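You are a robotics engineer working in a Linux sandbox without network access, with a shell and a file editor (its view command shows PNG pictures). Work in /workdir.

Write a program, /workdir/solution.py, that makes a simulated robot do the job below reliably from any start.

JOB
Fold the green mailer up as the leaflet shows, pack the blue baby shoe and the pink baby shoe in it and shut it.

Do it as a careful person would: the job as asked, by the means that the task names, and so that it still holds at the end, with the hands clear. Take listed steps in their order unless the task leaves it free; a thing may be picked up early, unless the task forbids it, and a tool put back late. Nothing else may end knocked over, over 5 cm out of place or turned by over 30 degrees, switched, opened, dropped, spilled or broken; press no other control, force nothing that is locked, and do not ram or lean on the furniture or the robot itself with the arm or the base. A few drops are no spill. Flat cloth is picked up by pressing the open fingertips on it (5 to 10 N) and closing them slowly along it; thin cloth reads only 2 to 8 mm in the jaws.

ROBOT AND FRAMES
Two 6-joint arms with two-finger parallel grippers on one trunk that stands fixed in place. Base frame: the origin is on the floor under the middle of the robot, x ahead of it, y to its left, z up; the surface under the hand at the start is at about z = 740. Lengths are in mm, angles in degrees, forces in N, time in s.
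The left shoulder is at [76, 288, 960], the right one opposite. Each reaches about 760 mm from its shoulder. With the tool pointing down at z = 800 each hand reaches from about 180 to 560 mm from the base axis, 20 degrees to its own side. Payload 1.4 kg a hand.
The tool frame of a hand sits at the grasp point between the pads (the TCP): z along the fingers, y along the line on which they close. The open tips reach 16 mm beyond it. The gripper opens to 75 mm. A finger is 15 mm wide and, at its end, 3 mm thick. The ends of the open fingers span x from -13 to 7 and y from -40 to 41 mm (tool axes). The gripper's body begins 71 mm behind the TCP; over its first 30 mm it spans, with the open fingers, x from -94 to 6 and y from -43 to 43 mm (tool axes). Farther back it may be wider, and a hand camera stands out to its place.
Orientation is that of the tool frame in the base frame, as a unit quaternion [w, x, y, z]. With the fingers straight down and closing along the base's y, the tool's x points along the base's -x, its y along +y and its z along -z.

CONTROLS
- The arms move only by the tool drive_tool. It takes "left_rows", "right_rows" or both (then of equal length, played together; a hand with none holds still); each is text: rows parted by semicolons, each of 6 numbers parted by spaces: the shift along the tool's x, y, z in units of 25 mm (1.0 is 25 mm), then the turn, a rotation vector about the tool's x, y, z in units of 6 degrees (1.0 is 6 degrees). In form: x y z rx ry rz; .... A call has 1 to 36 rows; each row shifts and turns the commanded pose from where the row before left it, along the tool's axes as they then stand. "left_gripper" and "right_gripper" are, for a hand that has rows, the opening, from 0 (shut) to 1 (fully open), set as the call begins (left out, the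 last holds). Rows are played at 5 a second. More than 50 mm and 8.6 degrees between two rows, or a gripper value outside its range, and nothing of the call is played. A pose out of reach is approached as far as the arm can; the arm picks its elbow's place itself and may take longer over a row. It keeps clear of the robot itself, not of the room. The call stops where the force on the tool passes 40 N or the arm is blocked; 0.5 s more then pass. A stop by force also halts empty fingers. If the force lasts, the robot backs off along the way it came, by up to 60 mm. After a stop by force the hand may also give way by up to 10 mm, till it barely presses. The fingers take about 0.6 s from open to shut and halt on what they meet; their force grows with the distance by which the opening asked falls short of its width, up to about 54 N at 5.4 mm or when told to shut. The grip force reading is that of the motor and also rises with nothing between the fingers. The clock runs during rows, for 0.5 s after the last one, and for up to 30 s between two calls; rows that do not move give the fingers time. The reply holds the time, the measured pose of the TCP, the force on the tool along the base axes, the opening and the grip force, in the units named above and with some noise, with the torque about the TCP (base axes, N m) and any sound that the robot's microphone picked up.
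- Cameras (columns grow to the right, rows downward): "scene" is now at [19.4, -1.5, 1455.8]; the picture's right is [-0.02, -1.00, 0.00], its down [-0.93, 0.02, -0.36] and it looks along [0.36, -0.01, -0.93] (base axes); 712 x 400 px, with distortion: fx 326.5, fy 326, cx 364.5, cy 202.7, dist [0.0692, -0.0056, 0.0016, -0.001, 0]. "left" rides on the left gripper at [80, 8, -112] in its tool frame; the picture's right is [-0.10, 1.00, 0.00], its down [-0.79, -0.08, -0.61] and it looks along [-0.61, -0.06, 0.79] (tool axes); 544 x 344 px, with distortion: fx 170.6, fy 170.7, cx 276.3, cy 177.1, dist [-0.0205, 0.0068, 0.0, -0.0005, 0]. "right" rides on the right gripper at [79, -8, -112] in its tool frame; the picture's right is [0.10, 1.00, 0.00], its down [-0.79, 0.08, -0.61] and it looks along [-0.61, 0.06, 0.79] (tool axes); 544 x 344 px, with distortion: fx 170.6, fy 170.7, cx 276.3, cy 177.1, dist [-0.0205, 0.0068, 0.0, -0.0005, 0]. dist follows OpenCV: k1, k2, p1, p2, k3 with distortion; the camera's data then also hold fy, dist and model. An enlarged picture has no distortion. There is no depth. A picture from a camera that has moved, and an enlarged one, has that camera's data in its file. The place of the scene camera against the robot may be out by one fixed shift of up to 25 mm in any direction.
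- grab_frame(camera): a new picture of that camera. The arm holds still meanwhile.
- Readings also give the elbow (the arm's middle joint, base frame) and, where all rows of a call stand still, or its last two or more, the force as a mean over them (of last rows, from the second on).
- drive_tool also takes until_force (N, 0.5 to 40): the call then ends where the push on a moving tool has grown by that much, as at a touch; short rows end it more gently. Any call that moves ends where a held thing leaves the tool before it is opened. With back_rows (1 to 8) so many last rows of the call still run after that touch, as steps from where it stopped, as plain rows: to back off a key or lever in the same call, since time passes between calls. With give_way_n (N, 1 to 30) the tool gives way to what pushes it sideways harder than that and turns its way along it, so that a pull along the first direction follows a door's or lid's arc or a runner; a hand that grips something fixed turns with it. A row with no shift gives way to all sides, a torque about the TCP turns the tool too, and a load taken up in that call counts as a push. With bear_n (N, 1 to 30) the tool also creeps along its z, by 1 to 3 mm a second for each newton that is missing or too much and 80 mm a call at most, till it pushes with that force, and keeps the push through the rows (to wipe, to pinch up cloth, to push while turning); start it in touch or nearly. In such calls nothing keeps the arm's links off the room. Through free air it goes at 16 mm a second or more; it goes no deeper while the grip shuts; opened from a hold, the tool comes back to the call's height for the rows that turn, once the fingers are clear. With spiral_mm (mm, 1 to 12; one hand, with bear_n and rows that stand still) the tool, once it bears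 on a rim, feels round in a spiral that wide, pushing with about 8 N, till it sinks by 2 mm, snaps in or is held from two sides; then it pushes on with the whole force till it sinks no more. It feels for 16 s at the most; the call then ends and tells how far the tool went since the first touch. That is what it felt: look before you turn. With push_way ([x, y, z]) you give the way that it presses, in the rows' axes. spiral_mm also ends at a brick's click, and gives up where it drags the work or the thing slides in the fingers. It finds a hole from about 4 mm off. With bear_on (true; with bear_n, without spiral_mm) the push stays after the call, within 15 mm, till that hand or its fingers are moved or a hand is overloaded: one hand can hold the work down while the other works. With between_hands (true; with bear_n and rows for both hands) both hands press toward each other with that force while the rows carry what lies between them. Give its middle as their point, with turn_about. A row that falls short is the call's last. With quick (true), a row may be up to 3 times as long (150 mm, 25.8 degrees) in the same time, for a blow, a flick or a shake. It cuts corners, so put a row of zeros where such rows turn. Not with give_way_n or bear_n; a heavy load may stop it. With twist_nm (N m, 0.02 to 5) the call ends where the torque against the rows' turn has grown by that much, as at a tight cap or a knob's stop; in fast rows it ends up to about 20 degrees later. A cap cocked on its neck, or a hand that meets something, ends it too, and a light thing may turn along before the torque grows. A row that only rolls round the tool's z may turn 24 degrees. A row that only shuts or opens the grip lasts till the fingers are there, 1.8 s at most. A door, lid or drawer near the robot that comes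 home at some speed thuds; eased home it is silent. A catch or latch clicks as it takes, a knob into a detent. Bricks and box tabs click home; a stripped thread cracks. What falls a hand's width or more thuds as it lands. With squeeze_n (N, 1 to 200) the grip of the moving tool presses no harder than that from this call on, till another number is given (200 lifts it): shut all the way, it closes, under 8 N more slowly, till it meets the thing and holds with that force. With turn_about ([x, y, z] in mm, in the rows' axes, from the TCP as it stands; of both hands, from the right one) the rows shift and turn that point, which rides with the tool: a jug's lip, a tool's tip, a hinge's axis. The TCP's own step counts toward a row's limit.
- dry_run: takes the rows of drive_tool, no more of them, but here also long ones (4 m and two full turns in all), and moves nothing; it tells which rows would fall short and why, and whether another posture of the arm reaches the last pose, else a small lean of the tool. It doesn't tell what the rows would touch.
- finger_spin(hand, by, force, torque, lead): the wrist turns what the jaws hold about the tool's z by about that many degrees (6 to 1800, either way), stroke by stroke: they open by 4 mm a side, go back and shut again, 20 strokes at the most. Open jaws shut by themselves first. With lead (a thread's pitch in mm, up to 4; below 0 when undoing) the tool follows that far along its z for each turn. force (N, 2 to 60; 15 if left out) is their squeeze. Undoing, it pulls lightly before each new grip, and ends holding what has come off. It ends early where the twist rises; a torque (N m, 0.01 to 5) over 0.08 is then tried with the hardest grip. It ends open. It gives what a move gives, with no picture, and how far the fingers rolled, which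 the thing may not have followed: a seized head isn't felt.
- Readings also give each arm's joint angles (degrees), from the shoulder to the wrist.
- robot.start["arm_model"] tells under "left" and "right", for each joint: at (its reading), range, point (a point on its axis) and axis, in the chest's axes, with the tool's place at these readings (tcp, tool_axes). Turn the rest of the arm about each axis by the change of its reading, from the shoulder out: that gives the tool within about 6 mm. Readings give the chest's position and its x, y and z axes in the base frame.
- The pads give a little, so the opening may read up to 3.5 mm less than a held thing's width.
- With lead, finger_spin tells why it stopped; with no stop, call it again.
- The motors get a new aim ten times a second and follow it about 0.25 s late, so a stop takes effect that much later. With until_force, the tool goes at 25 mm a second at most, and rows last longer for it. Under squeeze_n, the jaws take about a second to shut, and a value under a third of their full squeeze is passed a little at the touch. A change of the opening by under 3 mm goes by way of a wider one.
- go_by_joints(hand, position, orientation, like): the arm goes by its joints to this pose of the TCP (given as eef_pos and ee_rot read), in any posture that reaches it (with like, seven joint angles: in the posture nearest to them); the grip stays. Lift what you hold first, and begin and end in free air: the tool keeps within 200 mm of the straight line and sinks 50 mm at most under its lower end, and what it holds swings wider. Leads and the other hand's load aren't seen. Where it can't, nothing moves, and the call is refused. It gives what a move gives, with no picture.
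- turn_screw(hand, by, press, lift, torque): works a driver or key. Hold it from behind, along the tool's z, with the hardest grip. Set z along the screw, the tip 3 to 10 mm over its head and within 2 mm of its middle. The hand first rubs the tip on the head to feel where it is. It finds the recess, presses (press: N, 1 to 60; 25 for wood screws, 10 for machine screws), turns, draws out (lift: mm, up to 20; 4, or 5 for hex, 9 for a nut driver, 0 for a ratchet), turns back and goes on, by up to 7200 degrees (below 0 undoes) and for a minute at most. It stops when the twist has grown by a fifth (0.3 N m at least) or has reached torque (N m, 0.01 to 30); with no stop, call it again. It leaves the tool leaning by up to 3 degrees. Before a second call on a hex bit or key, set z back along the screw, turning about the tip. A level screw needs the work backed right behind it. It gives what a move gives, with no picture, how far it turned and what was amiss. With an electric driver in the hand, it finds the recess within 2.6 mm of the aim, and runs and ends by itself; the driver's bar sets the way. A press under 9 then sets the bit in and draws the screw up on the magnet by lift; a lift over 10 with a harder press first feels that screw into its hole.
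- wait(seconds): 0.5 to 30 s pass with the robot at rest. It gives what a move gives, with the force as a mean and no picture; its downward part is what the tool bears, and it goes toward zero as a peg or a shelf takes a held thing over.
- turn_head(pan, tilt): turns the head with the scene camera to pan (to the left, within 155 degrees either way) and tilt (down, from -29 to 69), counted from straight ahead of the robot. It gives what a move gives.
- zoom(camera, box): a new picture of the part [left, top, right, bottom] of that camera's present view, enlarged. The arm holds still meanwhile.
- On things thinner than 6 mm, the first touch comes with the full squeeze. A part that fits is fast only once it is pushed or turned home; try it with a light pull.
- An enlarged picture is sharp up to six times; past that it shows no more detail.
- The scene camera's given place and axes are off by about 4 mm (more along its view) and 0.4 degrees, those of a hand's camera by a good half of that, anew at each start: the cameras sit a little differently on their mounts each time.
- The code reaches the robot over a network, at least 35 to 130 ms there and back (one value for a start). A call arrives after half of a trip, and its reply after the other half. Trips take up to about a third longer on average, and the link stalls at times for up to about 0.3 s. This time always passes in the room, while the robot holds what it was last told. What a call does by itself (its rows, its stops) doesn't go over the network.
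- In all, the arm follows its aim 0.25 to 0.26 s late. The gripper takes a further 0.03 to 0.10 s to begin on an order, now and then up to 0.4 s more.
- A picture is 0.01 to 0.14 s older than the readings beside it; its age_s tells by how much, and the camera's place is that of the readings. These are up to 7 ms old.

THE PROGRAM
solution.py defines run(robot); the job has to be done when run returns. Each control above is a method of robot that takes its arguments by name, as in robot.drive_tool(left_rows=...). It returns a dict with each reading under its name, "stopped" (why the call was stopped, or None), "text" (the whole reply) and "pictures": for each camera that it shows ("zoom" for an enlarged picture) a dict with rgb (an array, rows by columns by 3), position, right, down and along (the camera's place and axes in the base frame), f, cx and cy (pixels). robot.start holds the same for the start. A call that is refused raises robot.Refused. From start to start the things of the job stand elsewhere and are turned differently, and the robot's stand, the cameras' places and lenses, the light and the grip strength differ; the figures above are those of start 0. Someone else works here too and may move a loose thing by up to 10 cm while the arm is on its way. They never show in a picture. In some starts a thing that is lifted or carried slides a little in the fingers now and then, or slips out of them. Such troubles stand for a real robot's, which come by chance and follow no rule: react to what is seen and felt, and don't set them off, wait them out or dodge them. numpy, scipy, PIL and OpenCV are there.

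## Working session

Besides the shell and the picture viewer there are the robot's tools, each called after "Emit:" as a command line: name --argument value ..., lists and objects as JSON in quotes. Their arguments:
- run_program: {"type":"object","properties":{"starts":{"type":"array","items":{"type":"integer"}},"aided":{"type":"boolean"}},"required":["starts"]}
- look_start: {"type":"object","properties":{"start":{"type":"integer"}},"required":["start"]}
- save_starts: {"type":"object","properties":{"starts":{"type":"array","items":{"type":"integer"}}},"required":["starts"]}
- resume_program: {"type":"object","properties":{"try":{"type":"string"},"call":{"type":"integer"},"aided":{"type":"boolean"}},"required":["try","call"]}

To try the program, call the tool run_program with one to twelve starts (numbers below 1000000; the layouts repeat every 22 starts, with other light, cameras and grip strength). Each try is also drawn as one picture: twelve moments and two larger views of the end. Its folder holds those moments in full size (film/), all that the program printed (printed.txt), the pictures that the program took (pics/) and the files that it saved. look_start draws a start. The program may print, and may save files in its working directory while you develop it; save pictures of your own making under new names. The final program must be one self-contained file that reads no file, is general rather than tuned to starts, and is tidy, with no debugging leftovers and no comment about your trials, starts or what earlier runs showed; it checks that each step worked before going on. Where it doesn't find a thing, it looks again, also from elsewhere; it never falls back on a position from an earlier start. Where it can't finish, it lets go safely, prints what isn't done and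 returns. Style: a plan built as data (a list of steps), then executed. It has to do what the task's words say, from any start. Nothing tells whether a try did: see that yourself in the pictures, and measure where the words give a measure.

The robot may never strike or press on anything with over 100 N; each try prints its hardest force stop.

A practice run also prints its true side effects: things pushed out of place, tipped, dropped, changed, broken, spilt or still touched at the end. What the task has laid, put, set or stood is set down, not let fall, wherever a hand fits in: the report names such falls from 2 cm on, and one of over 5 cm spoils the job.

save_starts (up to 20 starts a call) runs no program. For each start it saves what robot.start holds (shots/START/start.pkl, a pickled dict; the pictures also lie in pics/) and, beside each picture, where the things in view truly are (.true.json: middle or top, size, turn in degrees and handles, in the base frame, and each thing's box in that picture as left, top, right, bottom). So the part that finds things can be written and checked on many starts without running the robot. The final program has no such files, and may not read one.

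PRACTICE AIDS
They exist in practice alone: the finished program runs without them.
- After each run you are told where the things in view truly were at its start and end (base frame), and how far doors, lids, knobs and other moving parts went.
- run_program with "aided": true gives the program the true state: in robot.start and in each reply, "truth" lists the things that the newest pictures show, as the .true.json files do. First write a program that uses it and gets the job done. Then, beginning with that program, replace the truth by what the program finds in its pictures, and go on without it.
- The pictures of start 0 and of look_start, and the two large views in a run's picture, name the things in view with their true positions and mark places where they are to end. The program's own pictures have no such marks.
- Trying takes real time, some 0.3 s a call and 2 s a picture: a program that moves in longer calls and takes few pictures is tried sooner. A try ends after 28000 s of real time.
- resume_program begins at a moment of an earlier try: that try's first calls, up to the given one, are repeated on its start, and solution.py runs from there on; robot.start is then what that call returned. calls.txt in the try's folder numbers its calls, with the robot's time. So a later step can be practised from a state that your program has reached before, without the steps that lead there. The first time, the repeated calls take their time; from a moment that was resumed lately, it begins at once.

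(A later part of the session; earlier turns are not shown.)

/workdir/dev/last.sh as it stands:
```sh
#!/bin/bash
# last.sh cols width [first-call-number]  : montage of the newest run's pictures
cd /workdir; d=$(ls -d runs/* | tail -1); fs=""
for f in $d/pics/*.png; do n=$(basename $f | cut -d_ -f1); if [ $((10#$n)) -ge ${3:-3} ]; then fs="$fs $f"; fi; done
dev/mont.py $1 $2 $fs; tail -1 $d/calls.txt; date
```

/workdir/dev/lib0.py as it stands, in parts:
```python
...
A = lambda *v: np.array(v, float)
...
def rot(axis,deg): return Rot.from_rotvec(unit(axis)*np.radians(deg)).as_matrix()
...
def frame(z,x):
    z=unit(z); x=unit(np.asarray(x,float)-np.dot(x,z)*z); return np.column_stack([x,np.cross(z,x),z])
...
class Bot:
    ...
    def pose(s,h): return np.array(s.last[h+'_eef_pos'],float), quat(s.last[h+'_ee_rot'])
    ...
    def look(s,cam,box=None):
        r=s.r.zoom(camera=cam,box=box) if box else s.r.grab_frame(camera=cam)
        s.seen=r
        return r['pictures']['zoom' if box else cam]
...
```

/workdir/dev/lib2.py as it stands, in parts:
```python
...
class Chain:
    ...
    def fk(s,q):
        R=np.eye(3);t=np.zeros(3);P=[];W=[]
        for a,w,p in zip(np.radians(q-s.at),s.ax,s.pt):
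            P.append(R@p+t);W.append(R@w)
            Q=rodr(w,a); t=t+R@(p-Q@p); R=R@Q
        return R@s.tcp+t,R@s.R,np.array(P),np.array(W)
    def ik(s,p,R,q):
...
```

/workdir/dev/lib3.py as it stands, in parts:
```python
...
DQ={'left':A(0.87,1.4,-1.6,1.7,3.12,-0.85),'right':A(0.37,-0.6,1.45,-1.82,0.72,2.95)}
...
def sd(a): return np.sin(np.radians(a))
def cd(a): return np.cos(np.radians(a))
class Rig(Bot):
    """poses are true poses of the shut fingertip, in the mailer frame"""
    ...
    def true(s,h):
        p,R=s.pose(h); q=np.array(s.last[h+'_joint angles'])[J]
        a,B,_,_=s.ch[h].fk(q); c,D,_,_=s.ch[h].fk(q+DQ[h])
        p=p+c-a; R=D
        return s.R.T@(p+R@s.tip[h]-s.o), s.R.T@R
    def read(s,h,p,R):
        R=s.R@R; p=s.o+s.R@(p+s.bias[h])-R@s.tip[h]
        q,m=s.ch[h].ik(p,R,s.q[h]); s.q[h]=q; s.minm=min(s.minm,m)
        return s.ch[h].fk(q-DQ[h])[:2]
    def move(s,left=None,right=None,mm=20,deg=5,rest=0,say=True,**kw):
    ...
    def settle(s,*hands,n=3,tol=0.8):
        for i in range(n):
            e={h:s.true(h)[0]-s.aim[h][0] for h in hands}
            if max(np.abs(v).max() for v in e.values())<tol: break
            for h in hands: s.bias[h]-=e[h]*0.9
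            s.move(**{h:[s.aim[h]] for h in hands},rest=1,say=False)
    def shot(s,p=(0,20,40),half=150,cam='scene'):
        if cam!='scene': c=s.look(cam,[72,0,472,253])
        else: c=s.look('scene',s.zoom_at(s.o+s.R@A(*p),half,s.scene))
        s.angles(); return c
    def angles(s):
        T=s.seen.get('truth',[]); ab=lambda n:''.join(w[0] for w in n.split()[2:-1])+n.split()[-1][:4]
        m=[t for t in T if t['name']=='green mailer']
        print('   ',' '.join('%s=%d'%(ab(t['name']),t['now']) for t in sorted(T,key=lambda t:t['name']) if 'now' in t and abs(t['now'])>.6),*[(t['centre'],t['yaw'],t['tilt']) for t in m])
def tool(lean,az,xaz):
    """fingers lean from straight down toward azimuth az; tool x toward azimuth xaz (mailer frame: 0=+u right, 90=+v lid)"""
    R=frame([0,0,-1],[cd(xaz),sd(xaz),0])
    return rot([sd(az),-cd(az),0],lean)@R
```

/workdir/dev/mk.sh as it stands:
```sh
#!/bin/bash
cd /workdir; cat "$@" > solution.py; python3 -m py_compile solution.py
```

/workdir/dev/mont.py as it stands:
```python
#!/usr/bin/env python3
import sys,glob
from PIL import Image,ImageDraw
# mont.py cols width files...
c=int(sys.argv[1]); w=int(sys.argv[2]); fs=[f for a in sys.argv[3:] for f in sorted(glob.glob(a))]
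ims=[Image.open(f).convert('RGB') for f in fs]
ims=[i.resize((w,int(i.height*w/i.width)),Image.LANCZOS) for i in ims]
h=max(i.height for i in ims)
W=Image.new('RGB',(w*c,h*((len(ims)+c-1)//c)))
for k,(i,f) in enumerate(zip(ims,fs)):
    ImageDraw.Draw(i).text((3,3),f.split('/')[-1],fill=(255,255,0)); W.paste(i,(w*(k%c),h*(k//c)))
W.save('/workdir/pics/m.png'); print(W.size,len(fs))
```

Emit:
run_program --starts '[12,34,56]' --aided true

```text
start 12: the program ran to its end; ended at 62 s after 31 calls; force stops 0; side effects: shoe mailer is still touched; picture: runs/010_start12/film.png
truly, at the start (base frame, mm): green mailer middle [386.0, -37.0, 741.0], turned -80.0 degrees; blue baby shoe middle [400.0, 349.0, 768.0], turned -22.0 degrees; green mailer inside top [390.0, -37.0, 743.0], turned -80.0 degrees; pink baby shoe middle [468.0, -381.0, 768.0], turned -26.0 degrees; green mailer right front ear middle [309.0, -167.0, 741.0], turned to -0.0 degrees (shut 90.0, open 0.0); green mailer left wall top middle [356.0, 125.0, 741.0], turned to 0.0 degrees (shut 90.0, open 0.0); green mailer left inner wall middle [349.0, 163.0, 741.0], turned to 0.0 degrees (shut 90.0, open 0.0); green mailer left outer wall middle [363.0, 86.0, 741.0], turned to -0.0 degrees (shut 90.0, open 0.0); green mailer left front ear middle [268.0, 57.0, 741.0], turned to -0.0 degrees (shut 90.0, open 0.0); green mailer front wall middle [288.0, -55.0, 741.0], turned to 0.0 degrees (shut 90.0, open 0.0); green mailer right outer wall middle [409.0, -160.0, 741.0], turned to 0.0 degrees (shut 90.0, open 0.0); green mailer right wall top middle [416.0, -199.0, 741.0], turned to 0.0 degrees (shut 90.0, open 0.0); green mailer right inner wall middle [423.0, -238.0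, 741.0], turned to 0.0 degrees (shut 90.0, open 0.0); green mailer left back ear middle [463.0, 93.0, 741.0], turned to 0.0 degrees (shut 90.0, open 0.0); green mailer right back ear middle [504.0, -131.0, 741.0], turned to 0.0 degrees (shut 90.0, open 0.0); green mailer back wall middle [485.0, -19.0, 741.0], turned to -0.0 degrees (shut 90.0, open 0.0)
truly, at the end (base frame, mm): green mailer middle [386.0, -38.0, 741.0], turned -79.0 degrees; blue baby shoe middle [400.0, 349.0, 768.0], turned -22.0 degrees; green mailer inside top [390.0, -38.0, 743.0], turned -79.0 degrees; pink baby shoe middle [468.0, -381.0, 768.0], turned -26.0 degrees; green mailer front wall middle [288.0, -57.0, 742.0], turned to 0.0 degrees (shut 90.0, open 0.0); green mailer left outer wall middle [363.0, 85.0, 741.0], turned to 0.0 degrees (shut 90.0, open 0.0); green mailer left back ear middle [463.0, 92.0, 742.0], turned to 0.0 degrees (shut 90.0, open 0.0); green mailer back wall middle [485.0, -20.0, 741.0], turned to 0.0 degrees (shut 90.0, open 0.0); green mailer right front ear middle [310.0, -169.0, 742.0], turned to -0.0 degrees (shut 90.0, open 0.0); green mailer left wall top middle [356.0, 124.0, 742.0], turned to -0.0 degrees (shut 90.0, open 0.0); green mailer left front ear middle [268.0, 55.0, 742.0], turned to 0.0 degrees (shut 90.0, open 0.0); green mailer left inner wall middle [349.0, 162.0, 742.0], turned to -0.0 degrees (shut 90.0, open 0.0); green mailer right outer wall middle [410.0, -161.0, 742.0], turned to 0.0 degrees (shut 90.0, open 0.0); green mailer left lid wing middle [563.0, 101.0, 741.0], turned to 0.0 degrees (shut 90.0, open 0.0); green mailer lid middle [582.0, -1.0, 742.0], turned to -0.0 degrees (shut 90.0, open 0.0); green mailer right back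 ear middle [505.0, -132.0, 742.0], turned to 0.0 degrees (shut 90.0, open 0.0)
truly, parts that move: green mailer right front ear turns from 90 (shut) to 0 (open) degrees: -0 at the start, -0 to -0 on the way, -0 at the end; green mailer left wall top turns from 90 (shut) to 0 (open) degrees: 0 at the start, 0 to 0 on the way, -0 at the end; green mailer left inner wall turns from 90 (shut) to 0 (open) degrees: 0 at the start, 0 to 0 on the way, -0 at the end; green mailer left outer wall turns from 90 (shut) to 0 (open) degrees: -0 at the start, -0 to -0 on the way, 0 at the end; green mailer left front ear turns from 90 (shut) to 0 (open) degrees: -0 at the start, -0 to -0 on the way, 0 at the end; green mailer front wall turns from 90 (shut) to 0 (open) degrees: 0 at the start, 0 to 0 on the way, 0 at the end; green mailer right outer wall turns from 90 (shut) to 0 (open) degrees: 0 at the start, 0 to 0 on the way, 0 at the end; green mailer right wall top turns from 90 (shut) to 0 (open) degrees: 0 at the start, 0 to 0 on the way, -0 at the end
/workdir/runs/010_start12
["right hand out of reach, approached as far as the arm can: row 21 (row 21: the arm would meet the robot's body; short by 6.0 mm and 3.0 degrees)"]
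t12 l aim [-50.  35.  -8.] err [-0.9 -2.5  6.6] F [-4.5  0.7 12.5] w 0.1
t12 r aim [  40. -146.   -2.] err [ 2.  -0.2  1. ] F [-0.6 -2.6 10.9] w 0.0
t14 r aim [  40. -131.   -1.] err [  2.9 -14.1  -0.5] F [ -3.9 -10.9  20.1] w 0.0
t18 r aim [  40.  -111.3   48.9] err [ 2.1  1.5 -3.6] F [-0.1 -0.6 -1.8] w 0.0
     ([386.0, -38.0, 741.0], -79.0, 0)
     ([386.0, -38.0, 741.0], -79.0, 0)
t24 r aim [ 40.  -87.7  58.5] err [ 4.6  3.1 -1.7] F [ 1.3 -2.5 -0.2] w 0.0
     ([386.0, -38.0, 741.0], -79.0, 0)
     ([386.0, -38.0, 741.0], -79.0, 0)
t31 r aim [ 40.  -66.7  63.3] err [5.1 3.8 0.2] F [ 1.2 -2.6  0.7] w 0.0
     ([386.0, -38.0, 741.0], -79.0, 0)
     ([386.0, -38.0, 741.0], -79.0, 0)
t38 r aim [ 40.  -45.3  60.6] err [ 6.6  2.7 -2.3] F [ 0.5 -2.7  1.3] w 0.0
     ([386.0, -38.0, 741.0], -79.0, 0)
     ([386.0, -38.0, 741.0], -79.0, 0)
t48 r aim [ 40.  -26.1  50.7] err [ 9.   1.1 -0.7] F [ 1.4 -2.2  1.6] w 0.0
     ([386.0, -38.0, 741.0], -79.0, 0)
     ([386.0, -38.0, 741.0], -79.0, 0)
     ([386.0, -38.0, 741.0], -79.0, 0)

start 34: the program ran to its end; ended at 65 s after 31 calls; force stops 0; side effects: shoe mailer is still touched; picture: runs/010_start34/film.png
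truly, at the start (base frame, mm): green mailer middle [386.0, -37.0, 741.0], turned -80.0 degrees; blue baby shoe middle [400.0, 349.0, 768.0], turned -22.0 degrees; green mailer inside top [390.0, -37.0, 743.0], turned -80.0 degrees; pink baby shoe middle [468.0, -381.0, 768.0], turned -26.0 degrees; green mailer left wall top middle [356.0, 125.0, 741.0], turned to 0.0 degrees (shut 90.0, open 0.0); green mailer left inner wall middle [349.0, 163.0, 741.0], turned to 0.0 degrees (shut 90.0, open 0.0); green mailer left outer wall middle [363.0, 86.0, 741.0], turned to -0.0 degrees (shut 90.0, open 0.0); green mailer left front ear middle [268.0, 57.0, 741.0], turned to -0.0 degrees (shut 90.0, open 0.0); green mailer left back ear middle [463.0, 93.0, 741.0], turned to 0.0 degrees (shut 90.0, open 0.0); green mailer right front ear middle [309.0, -167.0, 741.0], turned to -0.0 degrees (shut 90.0, open 0.0); green mailer front wall middle [288.0, -55.0, 741.0], turned to 0.0 degrees (shut 90.0, open 0.0); green mailer right outer wall middle [409.0, -160.0, 741.0], turned to 0.0 degrees (shut 90.0, open 0.0); green mailer right wall top middle [416.0, -199.0, 741.0], turned to 0.0 degrees (shut 90.0, open 0.0); green mailer back wall middle [485.0, -19.0, 741.0], turned to -0.0 degrees (shut 90.0, open 0.0); green mailer right inner wall middle [423.0, -238.0, 741.0], turned to 0.0 degrees (shut 90.0, open 0.0); green mailer left lid wing middle [564.0, 102.0, 741.0], turned to 0.0 degrees (shut 90.0, open 0.0)
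truly, at the end (base frame, mm): green mailer middle [386.0, -36.0, 741.0], turned -80.0 degrees; blue baby shoe middle [400.0, 349.0, 768.0], turned -22.0 degrees; green mailer inside top [390.0, -35.0, 743.0], turned -80.0 degrees; pink baby shoe middle [468.0, -381.0, 768.0], turned -26.0 degrees; green mailer left wall top middle [356.0, 126.0, 742.0], turned to 0.1 degrees (shut 90.0, open 0.0); green mailer left inner wall middle [349.0, 165.0, 742.0], turned to 0.1 degrees (shut 90.0, open 0.0); green mailer left outer wall middle [363.0, 87.0, 741.0], turned to -0.0 degrees (shut 90.0, open 0.0); green mailer right outer wall middle [408.0, -159.0, 742.0], turned to 0.0 degrees (shut 90.0, open 0.0); green mailer right wall top middle [416.0, -198.0, 742.0], turned to -0.0 degrees (shut 90.0, open 0.0); green mailer left front ear middle [268.0, 58.0, 742.0], turned to -0.0 degrees (shut 90.0, open 0.0); green mailer right front ear middle [309.0, -166.0, 742.0], turned to 0.0 degrees (shut 90.0, open 0.0); green mailer right back ear middle [504.0, -130.0, 742.0], turned to 0.0 degrees (shut 90.0, open 0.0); green mailer front wall middle [287.0, -54.0, 741.0], turned to 0.0 degrees (shut 90.0, open 0.0); green mailer left back ear middle [463.0, 94.0, 742.0], turned to -0.0 degrees (shut 90.0, open 0.0); green mailer back wall middle [485.0, -18.0, 741.0], turned to 0.0 degrees (shut 90.0, open 0.0); green mailer right inner wall middle [423.0, -237.0, 742.0], turned to -0.0 degrees (shut 90.0, open 0.0)
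truly, parts that move: green mailer left wall top turns from 90 (shut) to 0 (open) degrees: 0 at the start, 0 to 0.2 on the way, 0.1 at the end; green mailer left inner wall turns from 90 (shut) to 0 (open) degrees: 0 at the start, 0 to 0.1 on the way, 0.1 at the end; green mailer left outer wall turns from 90 (shut) to 0 (open) degrees: -0 at the start, -0 to -0 on the way, -0 at the end; green mailer left front ear turns from 90 (shut) to 0 (open) degrees: -0 at the start, -0 to -0 on the way, -0 at the end; green mailer left back ear turns from 90 (shut) to 0 (open) degrees: 0 at the start, 0 to 0 on the way, -0 at the end; green mailer right front ear turns from 90 (shut) to 0 (open) degrees: -0 at the start, -0 to -0 on the way, 0 at the end; green mailer front wall turns from 90 (shut) to 0 (open) degrees: 0 at the start, 0 to 0 on the way, 0 at the end; green mailer right outer wall turns from 90 (shut) to 0 (open) degrees: 0 at the start, 0 to 0 on the way, 0 at the end
/workdir/runs/010_start34
t10 l aim [-246.6    0.    -2. ] err [0.9 0.  0.9] F [-0.2  1.2  2.8] w 0.0
t10 r aim [50.  0. -8.] err [-1.1 -2.   8.7] F [ 7.   0.3 21.8] w 0.0
t11 l aim [-231.6    0.    -1. ] err [-8.5 -2.2 -0.9] F [-14.6   0.6  18.7] w 0.0
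t18 l aim [-189.4    0.   103.1] err [ 3.4 -0.1 -1.6] F [-0.1  1.3 -2.3] w 0.0
     ([386.0, -37.0, 741.0], -80.0, 0)
     ([386.0, -37.0, 741.0], -80.0, 0)
t29 l aim [-110.9    0.    56.7] err [ 2.1 -1.7 -0.9] F [ 0.9 -0.5 -2.2] w 0.0
     ([386.0, -37.0, 741.0], -80.0, 0)
     ([386.0, -37.0, 741.0], -80.0, 0)
t35 l aim [-90.6   0.   61.3] err [ 1.  -3.1 -1.9] F [-1.2 -0.3  1. ] w 0.0
     ([386.0, -37.0, 741.0], -80.0, 0)
     ([386.0, -37.0, 741.0], -80.0, 0)
t43 l aim [-69.9   0.   58.7] err [ 1.6 -2.9 -0.7] F [-0.7 -2.5  1.3] w 0.0
     ([386.0, -36.0, 741.0], -80.0, 0)
     ([386.0, -36.0, 741.0], -80.0, 0)
t51 l aim [-51.3   0.   49.2] err [ 1.1 -2.7  0.3] F [-1.6 -1.8  2.3] w 0.0
     ([386.0, -36.0, 741.0], -80.0, 0)
     ([386.0, -36.0, 741.0], -80.0, 0)
     ([386.0, -36.0, 741.0], -80.0, 0)

start 56: the program ran to its end; ended at 51 s after 31 calls; force stops 0; side effects: shoe mailer back is still touched; picture: runs/010_start56/film.png
truly, at the start (base frame, mm): green mailer middle [386.0, -37.0, 741.0], turned -80.0 degrees; blue baby shoe middle [400.0, 349.0, 768.0], turned -22.0 degrees; green mailer inside top [390.0, -37.0, 743.0], turned -80.0 degrees; pink baby shoe middle [468.0, -381.0, 768.0], turned -26.0 degrees; green mailer left wall top middle [356.0, 125.0, 741.0], turned to 0.0 degrees (shut 90.0, open 0.0); green mailer left inner wall middle [349.0, 163.0, 741.0], turned to 0.0 degrees (shut 90.0, open 0.0); green mailer left outer wall middle [363.0, 86.0, 741.0], turned to -0.0 degrees (shut 90.0, open 0.0); green mailer left front ear middle [268.0, 57.0, 741.0], turned to -0.0 degrees (shut 90.0, open 0.0); green mailer left back ear middle [463.0, 93.0, 741.0], turned to 0.0 degrees (shut 90.0, open 0.0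); green mailer right front ear middle [309.0, -167.0, 741.0], turned to -0.0 degrees (shut 90.0, open 0.0); green mailer front wall middle [288.0, -55.0, 741.0], turned to 0.0 degrees (shut 90.0, open 0.0); green mailer right outer wall middle [409.0, -160.0, 741.0], turned to 0.0 degrees (shut 90.0, open 0.0); green mailer right wall top middle [416.0, -199.0, 741.0], turned to 0.0 degrees (shut 90.0, open 0.0); green mailer right inner wall middle [423.0, -238.0, 741.0], turned to 0.0 degrees (shut 90.0, open 0.0); green mailer back wall middle [485.0, -19.0, 741.0], turned to -0.0 degrees (shut 90.0, open 0.0); green mailer right back ear middle [504.0, -131.0, 741.0], turned to 0.0 degrees (shut 90.0, open 0.0)
truly, at the end (base frame, mm): green mailer middle [386.0, -37.0, 742.0], turned -80.0 degrees; blue baby shoe middle [400.0, 349.0, 768.0], turned -22.0 degrees; green mailer inside top [390.0, -36.0, 743.0], turned -80.0 degrees; pink baby shoe middle [468.0, -381.0, 768.0], turned -26.0 degrees; green mailer back wall middle [485.0, -18.0, 741.0], turned to 0.0 degrees (shut 90.0, open 0.0); green mailer left back ear middle [463.0, 93.0, 741.0], turned to 0.0 degrees (shut 90.0, open 0.0); green mailer right back ear middle [505.0, -131.0, 742.0], turned to 0.0 degrees (shut 90.0, open 0.0); green mailer left wall top middle [356.0, 126.0, 742.0], turned to -0.0 degrees (shut 90.0, open 0.0); green mailer left outer wall middle [364.0, 86.0, 742.0], turned to 0.0 degrees (shut 90.0, open 0.0); green mailer left inner wall middle [349.0, 164.0, 742.0], turned to -0.0 degrees (shut 90.0, open 0.0); green mailer left lid wing middle [564.0, 102.0, 742.0], turned to 0.0 degrees (shut 90.0, open 0.0); green mailer right outer wall middle [409.0, -159.0, 742.0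], turned to 0.0 degrees (shut 90.0, open 0.0); green mailer lid middle [583.0, 0.0, 741.0], turned to -0.0 degrees (shut 90.0, open 0.0); green mailer right lid wing middle [602.0, -103.0, 742.0], turned to 0.0 degrees (shut 90.0, open 0.0); green mailer right wall top middle [416.0, -199.0, 742.0], turned to -0.0 degrees (shut 90.0, open 0.0); green mailer front wall middle [288.0, -55.0, 742.0], turned to -0.0 degrees (shut 90.0, open 0.0)
truly, parts that move: green mailer left wall top turns from 90 (shut) to 0 (open) degrees: 0 at the start, 0 to 0 on the way, -0 at the end; green mailer left inner wall turns from 90 (shut) to 0 (open) degrees: 0 at the start, 0 to 0 on the way, -0 at the end; green mailer left outer wall turns from 90 (shut) to 0 (open) degrees: -0 at the start, -0 to -0 on the way, 0 at the end; green mailer left front ear turns from 90 (shut) to 0 (open) degrees: -0 at the start, -0 to -0 on the way, -0 at the end; green mailer left back ear turns from 90 (shut) to 0 (open) degrees: 0 at the start, 0 to 0 on the way, 0 at the end; green mailer right front ear turns from 90 (shut) to 0 (open) degrees: -0 at the start, -0 to -0 on the way, -0 at the end; green mailer front wall turns from 90 (shut) to 0 (open) degrees: 0 at the start, 0 to 0 on the way, -0 at the end; green mailer right outer wall turns from 90 (shut) to 0 (open) degrees: 0 at the start, 0 to 0 on the way, 0 at the end
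/workdir/runs/010_start56
t11 l aim [-153.5   95.    -2. ] err [ 0.  -0.5  0.4] F [-0.2 -0.4  1.5] w 0.1
t11 r aim [20. 80. -8.] err [-1.9 -1.4  9.8] F [ 4.5 -3.4 15.8] w 0.0
t12 l aim [-138.5   95.    -1. ] err [0.8 0.  0.4] F [-1.4 -1.9  1.1] w 0.1
t16 l aim [-122.6   95.    39.7] err [ 1.4 -0.7 -3.8] F [-0.6 -0.2 -1.9] w 0.1
     ([386.0, -37.0, 742.0], -80.0, 0)
     ([386.0, -37.0, 742.0], -80.0, 0)
t21 l aim [-104.1   95.    47.3] err [ 1.6 -0.1 -2.2] F [-0.7 -1.  -0.8] w 0.1
     ([386.0, -37.0, 742.0], -80.0, 0)
     ([386.0, -37.0, 742.0], -80.0, 0)
t26 l aim [-87.2  95.   51.3] err [2.3 1.5 0.7] F [-2.1 -3.4 -0.3] w 0.1
     ([386.0, -37.0, 742.0], -80.0, 0)
     ([386.0, -37.0, 742.0], -80.0, 0)
t32 l aim [-69.9  95.   49.3] err [2.9 0.4 0.6] F [-1.4 -4.1  1. ] w 0.1
     ([386.0, -37.0, 742.0], -80.0, 0)
     ([386.0, -37.0, 742.0], -80.0, 0)
t38 l aim [-54.4  95.   41.5] err [2.5 1.3 1.1] F [-2.6 -3.9  0.7] w 0.1
     ([386.0, -37.0, 742.0], -80.0, 0)
     ([386.0, -37.0, 742.0], -80.0, 0)
     ([386.0, -37.0, 742.0], -80.0, 0)
```

```bash
cd /workdir; dev/mont.py 5 320 'runs/010_*/pics/*zoom.png'
```

```text
(1600, 1421) 33
```

View /workdir/pics/m.png

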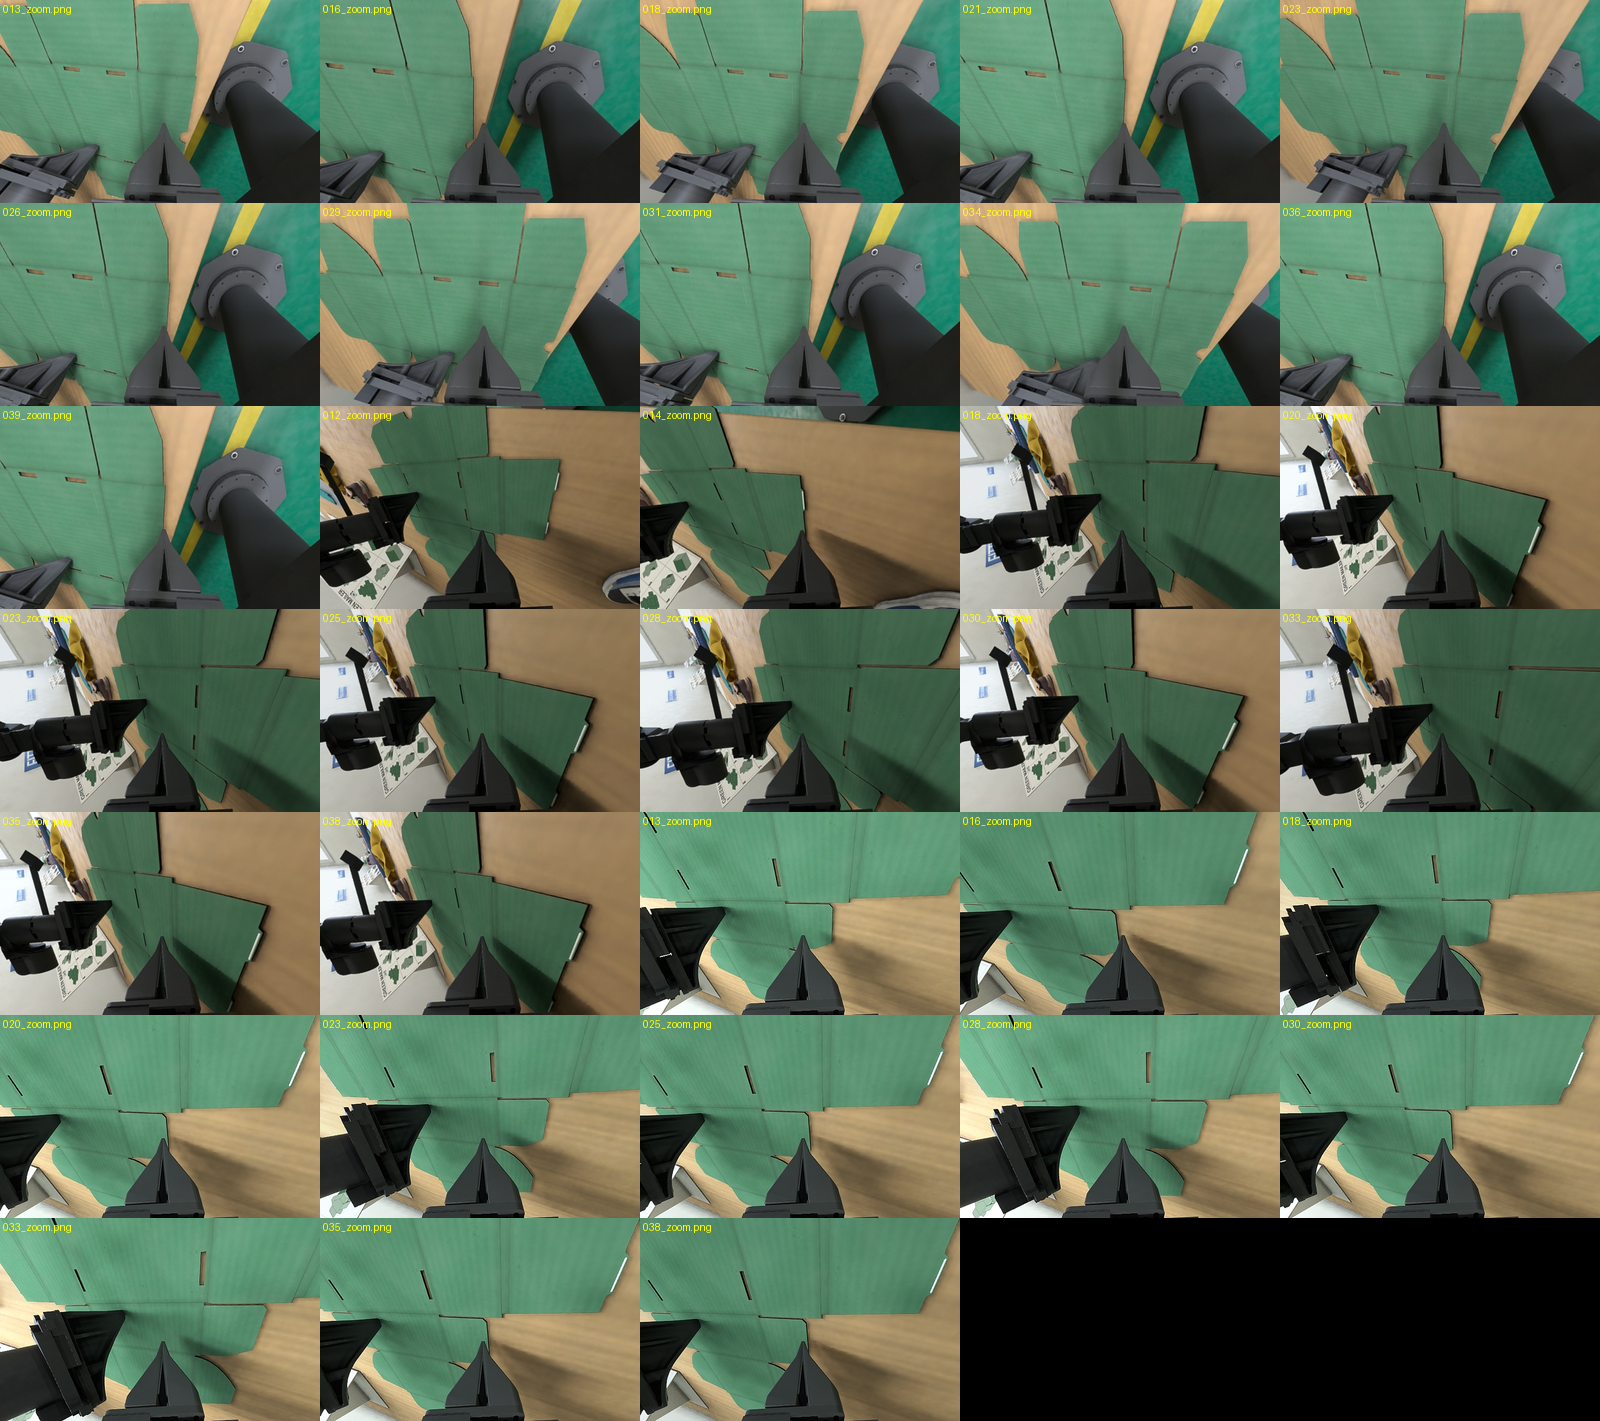

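```bash
cd /workdir
cat >> dev/lib3.py <<'E'
def lift(b,h,c,d,L,R,top=45,over=12,press=2.0,half=3):
    e=c*[1,1,0]+d*L
    b.move(**{h:[(e+(half+5)*d+25*Z,R),e+(half+5)*d+7*Z]},rest=2,say=False); b.settle(h,tol=1.2,n=2)
    b.move(**{h:[e+(half+5)*d-7*Z]},rest=2,mm=5,say=False)
    p=b.true(h)[0]; F=b.last[h+'_wrist_force'][2]; zs=p[2]+(F-2)/7.5
    print('touch',p,'F',F,'zs %.1f'%zs)
    b.move(**{h:[e+(half+5)*d+(zs-press)*Z,e+(half-over)*d+(zs-press)*Z]},rest=1,mm=4)
    b.move(**{h:[e+(half-over)*d+(zs+7)*Z]},mm=1.2)
    r=L+half-over*.8
    b.move(**{h:[c+r*cd(a)*d+(r*sd(a)+zs)*Z for a in np.linspace(np.degrees(10/L),top,12)]},mm=5,rest=1)
E
cat > dev/e.py <<'E'
import os
def run(robot):
    b=Rig(robot,(386,-37),-80)
    robot.turn_head(pan=0,tilt=60); b.scene=b.look('scene')
    hold,h='right','left'
    b.move(right=[((50,40,60),tool(25,150,-70))],left=[((-160,95,60),tool(12,0,-90))],lg=0,rg=0,say=False)
    b.move(right=[(50,40,-9)],rest=2)
    for L,c,r in ((59.3,A(-84.2,95,1.3),50),(149.2,A(-87.6,0,1.3),60)):
        d=A(-1,0,0)
        arc=lambda a,r,off=3:c+(r*cd(a)+off*sd(a))*d+(r*sd(a)-off*cd(a))*Z
        lift(b,h,c,d,L,tool(12,0,-90)); b.shot(cam=h)
        b.move(**{h:[arc(45,L+25),arc(25,L+25),arc(6,L+15)]},rest=1,say=False); b.shot(cam=h)
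        if not any(t.get('now',0)>5 for t in b.seen['truth']): return
        a0=10
        b.move(**{h:[(arc(6,L+15),tool(55 if L>100 else 30,0,-90))]},say=False)
        for a1 in (70,100,130):
            b.move(**{h:[arc(a,r) for a in range(a0,a1+1,10)]},rest=1,mm=10,say=False); b.shot(cam=h)
            b.move(**{h:[arc(a,r+10) for a in range(a1-30,a0-1,-15)]},rest=1,say=False); b.shot(cam=h)
        robot.wait(seconds=5); b.shot(cam=h)
        b.move(**{h:[(-200,c[1],40)]},say=False)
E
dev/mk.sh dev/lib0.py dev/lib2.py dev/lib3.py dev/e.py
```

```text
(no output)
```

Emit:
run_program --starts '[12]' --aided true

```text
start 12: the program ran to its end; ended at 21 s after 14 calls; force stops 0; side effects: shoe mailer is still touched; picture: runs/011_start12/film.png
truly, at the start (base frame, mm): green mailer middle [386.0, -37.0, 741.0], turned -80.0 degrees; blue baby shoe middle [400.0, 349.0, 768.0], turned -22.0 degrees; green mailer inside top [390.0, -37.0, 743.0], turned -80.0 degrees; pink baby shoe middle [468.0, -381.0, 768.0], turned -26.0 degrees; green mailer right front ear middle [309.0, -167.0, 741.0], turned to -0.0 degrees (shut 90.0, open 0.0); green mailer left wall top middle [356.0, 125.0, 741.0], turned to 0.0 degrees (shut 90.0, open 0.0); green mailer left inner wall middle [349.0, 163.0, 741.0], turned to 0.0 degrees (shut 90.0, open 0.0); green mailer left outer wall middle [363.0, 86.0, 741.0], turned to -0.0 degrees (shut 90.0, open 0.0); green mailer left front ear middle [268.0, 57.0, 741.0], turned to -0.0 degrees (shut 90.0, open 0.0); green mailer front wall middle [288.0, -55.0, 741.0], turned to 0.0 degrees (shut 90.0, open 0.0); green mailer right outer wall middle [409.0, -160.0, 741.0], turned to 0.0 degrees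 (shut 90.0, open 0.0); green mailer right wall top middle [416.0, -199.0, 741.0], turned to 0.0 degrees (shut 90.0, open 0.0); green mailer right inner wall middle [423.0, -238.0, 741.0], turned to 0.0 degrees (shut 90.0, open 0.0); green mailer left back ear middle [463.0, 93.0, 741.0], turned to 0.0 degrees (shut 90.0, open 0.0); green mailer right back ear middle [504.0, -131.0, 741.0], turned to 0.0 degrees (shut 90.0, open 0.0); green mailer back wall middle [485.0, -19.0, 741.0], turned to -0.0 degrees (shut 90.0, open 0.0)
truly, at the end (base frame, mm): green mailer middle [386.0, -37.0, 741.0], turned -80.0 degrees; blue baby shoe middle [400.0, 349.0, 768.0], turned -22.0 degrees; green mailer inside top [390.0, -36.0, 743.0], turned -80.0 degrees; pink baby shoe middle [468.0, -381.0, 768.0], turned -26.0 degrees; green mailer left back ear middle [463.0, 93.0, 742.0], turned to 0.0 degrees (shut 90.0, open 0.0); green mailer right outer wall middle [409.0, -160.0, 741.0], turned to 0.0 degrees (shut 90.0, open 0.0); green mailer right back ear middle [504.0, -131.0, 742.0], turned to 0.0 degrees (shut 90.0, open 0.0); green mailer back wall middle [485.0, -19.0, 741.0], turned to 0.0 degrees (shut 90.0, open 0.0); green mailer left wall top middle [356.0, 125.0, 742.0], turned to -0.0 degrees (shut 90.0, open 0.0); green mailer left outer wall middle [364.0, 86.0, 742.0], turned to -0.0 degrees (shut 90.0, open 0.0); green mailer left inner wall middle [349.0, 164.0, 742.0], turned to -0.0 degrees (shut 90.0, open 0.0); green mailer right wall top middle [416.0, -199.0, 742.0], turned to -0.0 degrees (shut 90.0, open 0.0); green mailer left lid wing middle [564.0, 102.0, 742.0], turned to -0.0 degrees (shut 90.0, open 0.0); green mailer right front ear middle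 [309.0, -167.0, 742.0], turned to 0.0 degrees (shut 90.0, open 0.0); green mailer front wall middle [288.0, -55.0, 742.0], turned to 0.0 degrees (shut 90.0, open 0.0); green mailer right inner wall middle [423.0, -238.0, 742.0], turned to -0.0 degrees (shut 90.0, open 0.0)
truly, parts that move: green mailer right front ear turns from 90 (shut) to 0 (open) degrees: -0 at the start, -0 to -0 on the way, 0 at the end; green mailer left wall top turns from 90 (shut) to 0 (open) degrees: 0 at the start, 0 to 0 on the way, -0 at the end; green mailer left inner wall turns from 90 (shut) to 0 (open) degrees: 0 at the start, 0 to 0 on the way, -0 at the end; green mailer left outer wall turns from 90 (shut) to 0 (open) degrees: -0 at the start, -0 to -0 on the way, -0 at the end; green mailer left front ear turns from 90 (shut) to 0 (open) degrees: -0 at the start, -0 to -0 on the way, -0 at the end; green mailer front wall turns from 90 (shut) to 0 (open) degrees: 0 at the start, 0 to 0 on the way, 0 at the end; green mailer right outer wall turns from 90 (shut) to 0 (open) degrees: 0 at the start, 0 to 0 on the way, 0 at the end; green mailer right wall top turns from 90 (shut) to 0 (open) degrees: 0 at the start, 0 to 0 on the way, -0 at the end
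t6 r aim [50. 40. -9.] err [ 0.  -6.9  9.5] F [ 7.6 -4.1 27.6] w 0.0
touch [-151.6   94.8   -5.1] F 8.3 zs -4.2
t14 l aim [-134.5   95.    -6.2] err [-14.8  -1.3   1. ] F [-9.2 -1.  11.2] w 0.1
t16 l aim [-134.5   95.     2.8] err [-11.9  -0.8  -5.7] F [-3.2  4.6 -0.9] w 0.1
t19 l aim [-121.5   95.    34.3] err [ 1.5  2.  -4.2] F [-0.1 -0.1 -1.9] w 0.1
     ([386.0, -37.0, 741.0], -80.0, 0)
     ([386.0, -37.0, 741.0], -80.0, 0)
```

```bash
cd /workdir; python3 - <<'E'
s=open('dev/lib3.py').read()
s=s.replace("""mm=1.2)
""","""mm=1.2)
""")
open('dev/lib3.py','w').write(s)
E
cat > dev/e.py <<'E'
import os
def run(robot):
    b=Rig(robot,(386,-37),-80)
    robot.turn_head(pan=0,tilt=60); b.scene=b.look('scene')
    hold,h='right','left'
    b.move(right=[((50,40,60),tool(25,150,-70))],left=[((-160,95,60),tool(12,0,-90))],lg=0,rg=0,say=False)
    b.move(right=[(50,40,-9)],rest=2)
    def pic(): 
        b.look(h,[230,125,320,182]); b.angles()
    b.move(left=[(-151,95,7)],rest=2);b.settle(h); pic()
    b.move(left=[(-151,95,-7)],rest=2,mm=5); pic()
    b.move(left=[(-134,95,-6)],rest=2,mm=4); pic()
    for z in (-2,1,4,7,10,14):
        b.move(left=[(-134,95,z)],rest=1,mm=1.2); pic()
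E
dev/mk.sh dev/lib0.py dev/lib2.py dev/lib3.py dev/e.py
```

```text
(no output)
```

Emit:
run_program --starts '[12]' --aided true

```text
start 12: the program ran to its end; ended at 22 s after 23 calls; force stops 0; side effects: shoe mailer is still touched; shoe mailer left back ear is still touched; picture: runs/012_start12/film.png
truly, at the start (base frame, mm): green mailer middle [386.0, -37.0, 741.0], turned -80.0 degrees; blue baby shoe middle [400.0, 349.0, 768.0], turned -22.0 degrees; green mailer inside top [390.0, -37.0, 743.0], turned -80.0 degrees; pink baby shoe middle [468.0, -381.0, 768.0], turned -26.0 degrees; green mailer right front ear middle [309.0, -167.0, 741.0], turned to -0.0 degrees (shut 90.0, open 0.0); green mailer left wall top middle [356.0, 125.0, 741.0], turned to 0.0 degrees (shut 90.0, open 0.0); green mailer left inner wall middle [349.0, 163.0, 741.0], turned to 0.0 degrees (shut 90.0, open 0.0); green mailer left outer wall middle [363.0, 86.0, 741.0], turned to -0.0 degrees (shut 90.0, open 0.0); green mailer left front ear middle [268.0, 57.0, 741.0], turned to -0.0 degrees (shut 90.0, open 0.0); green mailer front wall middle [288.0, -55.0, 741.0], turned to 0.0 degrees (shut 90.0, open 0.0); green mailer right outer wall middle [409.0, -160.0, 741.0], turned to 0.0 degrees (shut 90.0, open 0.0); green mailer right wall top middle [416.0, -199.0, 741.0], turned to 0.0 degrees (shut 90.0, open 0.0); green mailer right inner wall middle [423.0, -238.0, 741.0], turned to 0.0 degrees (shut 90.0, open 0.0); green mailer left back ear middle [463.0, 93.0, 741.0], turned to 0.0 degrees (shut 90.0, open 0.0); green mailer right back ear middle [504.0, -131.0, 741.0], turned to 0.0 degrees (shut 90.0, open 0.0); green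 mailer back wall middle [485.0, -19.0, 741.0], turned to -0.0 degrees (shut 90.0, open 0.0)
truly, at the end (base frame, mm): green mailer middle [386.0, -37.0, 741.0], turned -80.0 degrees; blue baby shoe middle [400.0, 349.0, 768.0], turned -22.0 degrees; green mailer inside top [390.0, -36.0, 743.0], turned -80.0 degrees; pink baby shoe middle [468.0, -381.0, 768.0], turned -26.0 degrees; green mailer left back ear middle [463.0, 93.0, 745.0], turned to 7.5 degrees (shut 90.0, open 0.0); green mailer right outer wall middle [409.0, -160.0, 741.0], turned to 0.0 degrees (shut 90.0, open 0.0); green mailer right back ear middle [504.0, -131.0, 742.0], turned to 0.0 degrees (shut 90.0, open 0.0); green mailer back wall middle [485.0, -19.0, 741.0], turned to 0.0 degrees (shut 90.0, open 0.0); green mailer left wall top middle [356.0, 125.0, 742.0], turned to -0.0 degrees (shut 90.0, open 0.0); green mailer left outer wall middle [364.0, 86.0, 742.0], turned to -0.0 degrees (shut 90.0, open 0.0); green mailer right wall top middle [416.0, -199.0, 742.0], turned to -0.0 degrees (shut 90.0, open 0.0); green mailer left inner wall middle [349.0, 164.0, 742.0], turned to -0.0 degrees (shut 90.0, open 0.0); green mailer left lid wing middle [564.0, 102.0, 742.0], turned to -0.0 degrees (shut 90.0, open 0.0); green mailer right front ear middle [309.0, -167.0, 742.0], turned to 0.0 degrees (shut 90.0, open 0.0); green mailer front wall middle [288.0, -55.0, 742.0], turned to 0.0 degrees (shut 90.0, open 0.0); green mailer right inner wall middle [423.0, -238.0, 742.0], turned to -0.0 degrees (shut 90.0, open 0.0)
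truly, parts that move: green mailer right front ear turns from 90 (shut) to 0 (open) degrees: -0 at the start, -0 to -0 on the way, 0 at the end; green mailer left wall top turns from 90 (shut) to 0 (open) degrees: 0 at the start, 0 to 0 on the way, -0 at the end; green mailer left inner wall turns from 90 (shut) to 0 (open) degrees: 0 at the start, 0 to 0 on the way, -0 at the end; green mailer left outer wall turns from 90 (shut) to 0 (open) degrees: -0 at the start, -0 to -0 on the way, -0 at the end; green mailer left front ear turns from 90 (shut) to 0 (open) degrees: -0 at the start, -0 to -0 on the way, -0 at the end; green mailer front wall turns from 90 (shut) to 0 (open) degrees: 0 at the start, 0 to 0 on the way, 0 at the end; green mailer right outer wall turns from 90 (shut) to 0 (open) degrees: 0 at the start, 0 to 0 on the way, 0 at the end; green mailer right wall top turns from 90 (shut) to 0 (open) degrees: 0 at the start, 0 to 0 on the way, -0 at the end
t6 r aim [50. 40. -9.] err [-0.2 -6.8  9.5] F [ 7.8 -4.8 27.6] w 0.0
t8 l aim [-151.   95.    7.] err [-2.8 -1.6  2.7] F [-1.6 -1.8  0.9] w 0.1
     ([386.0, -37.0, 741.0], -80.0, 0)
t11 l aim [-151.   95.   -7.] err [ 0.1 -0.3  2. ] F [-2.7 -3.   6.7] w 0.1
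     ([386.0, -37.0, 741.0], -80.0, 0)
t13 l aim [-134.   95.   -6.] err [-14.6  -1.2   0.9] F [-8.7 -2.  10.2] w 0.1
     ([386.0, -37.0, 741.0], -80.0, 0)
t14 l aim [-134.   95.   -2.] err [-14.3  -1.1  -2.4] F [-6.2  3.8  8.1] w 0.1
     ([386.0, -37.0, 741.0], -80.0, 0)
t16 l aim [-134.   95.    1.] err [-12.4  -0.8  -4.5] F [-2.6  4.3  3. ] w 0.1
     ([386.0, -37.0, 741.0], -80.0, 0)
t17 l aim [-134.   95.    4.] err [-12.5  -0.5  -6.9] F [-2.8  4.4  0.5] w 0.1
     ([386.0, -37.0, 741.0], -80.0, 0)
t19 l aim [-134.   95.    7.] err [-12.2  -0.2  -8.1] F [-4.3  3.  -1. ] w 0.1
    lbear=1 ([386.0, -37.0, 741.0], -80.0, 0)
t20 l aim [-134.   95.   10.] err [-11.9  -0.3  -8. ] F [-2.8  3.5 -2.4] w 0.1
    lbear=4 ([386.0, -37.0, 741.0], -80.0, 0)
t22 l aim [-134.   95.   14.] err [-11.9  -0.2  -8.4] F [-3.9 -0.1 -2.1] w 0.1
    lbear=7 ([386.0, -37.0, 741.0], -80.0, 0)
```

```bash
cd /workdir; dev/last.sh 3 480 4
```

```text
(1440, 915) 9
23 22.2 s zoom
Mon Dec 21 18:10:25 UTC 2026
```

View /workdir/pics/m.png

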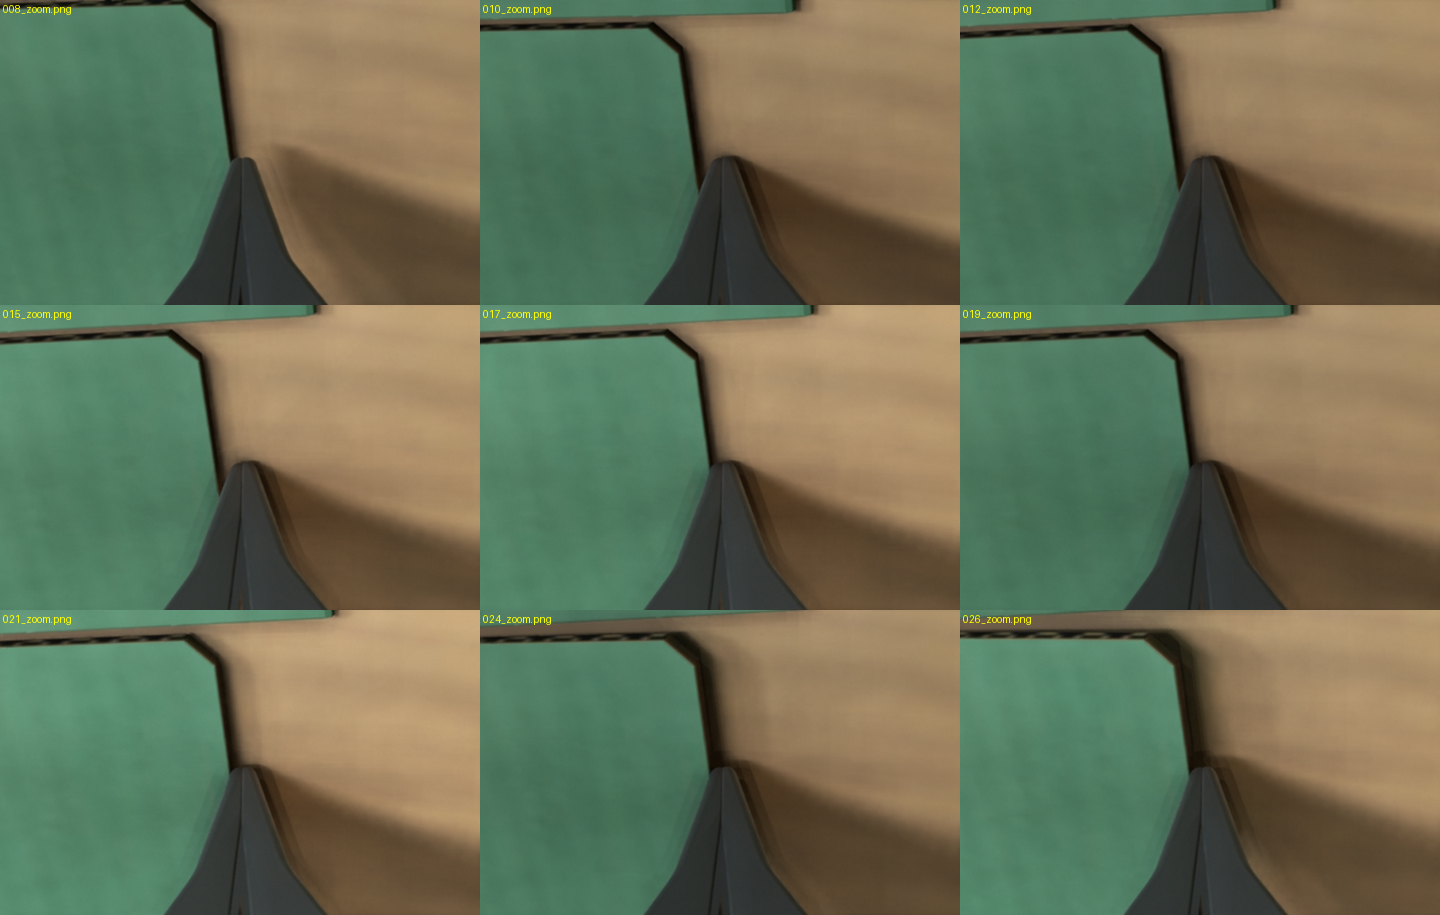

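```bash
cd /workdir; cat > dev/e.py <<'E'
def run(robot):
    b=Rig(robot,(386,-37),-80)
    S=[]
    def rec(h):
        q=np.array(b.last[h+'_joint angles'])[J]; qc,_=b.ch[h].ik(*b.cmd[h],q); qr,_=b.ch[h].ik(*b.pose(h),q); p,R,P,W=b.ch[h].fk(q)
        tau=W@A(*b.last[h+'_torque'])+np.cross(W,p-P)@A(*b.last[h+'_wrist_force'])/1000
        S.append((np.radians(qr-qc),tau))
    b.move(right=[((60,-20,40),tool(10,150,-40))],left=[((-100,60,40),tool(12,0,-90))],lg=0,rg=0,say=False)
    for du,dv,z in ((0,0,-12),(15,0,-12),(-15,0,-12),(0,15,-12),(0,-15,-12),(0,0,-5),(0,0,20)):
        b.move(right=[(60+du,-20+dv,z)],left=[(-100-du,60-dv,z)],rest=3,say=False); rec('left'); rec('right')
    e=np.array([s[0] for s in S]); t=np.array([s[1] for s in S])
    np.set_printoptions(precision=2)
    print('kp',(e*t).sum(0)/(e*e).sum(0),'corr',np.array([np.corrcoef(e[:,j],t[:,j])[0,1] for j in range(6)])); print('free',t[-2:],np.degrees(e[-2:]))
    b.move(right=[((200,-20,200),tool(0,150,-40))],left=[((-100,60,150),tool(0,0,-90))],say=False)
    for lean in (0,15,30):
      o=[]
      for xaz in (180,90,-90,135):
        R=rot([0,1,0],-lean)@frame([0,0,-1],[cd(xaz),sd(xaz),0]); keep=dict(b.cmd)
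        rows=b.rows('left',[(A(400,60,760),R)],4000,200)+b.rows('left',[(A(120,60,760),R)],10,200); b.cmd=keep
        r=robot.dry_run(left_rows=';'.join(' '.join('%.4f'%x for x in r) for r in rows))
        import re
        m=re.search(r'rows? (\d+)',r['text']); o.append((xaz,400-10*(int(m.group(1))-1) if m else None,'body' in r['text']))
      print(lean,o)
    print(r['text'][:400],r.keys())
E
dev/mk.sh dev/lib0.py dev/lib2.py dev/lib3.py dev/e.py
```

```text
(no output)
```

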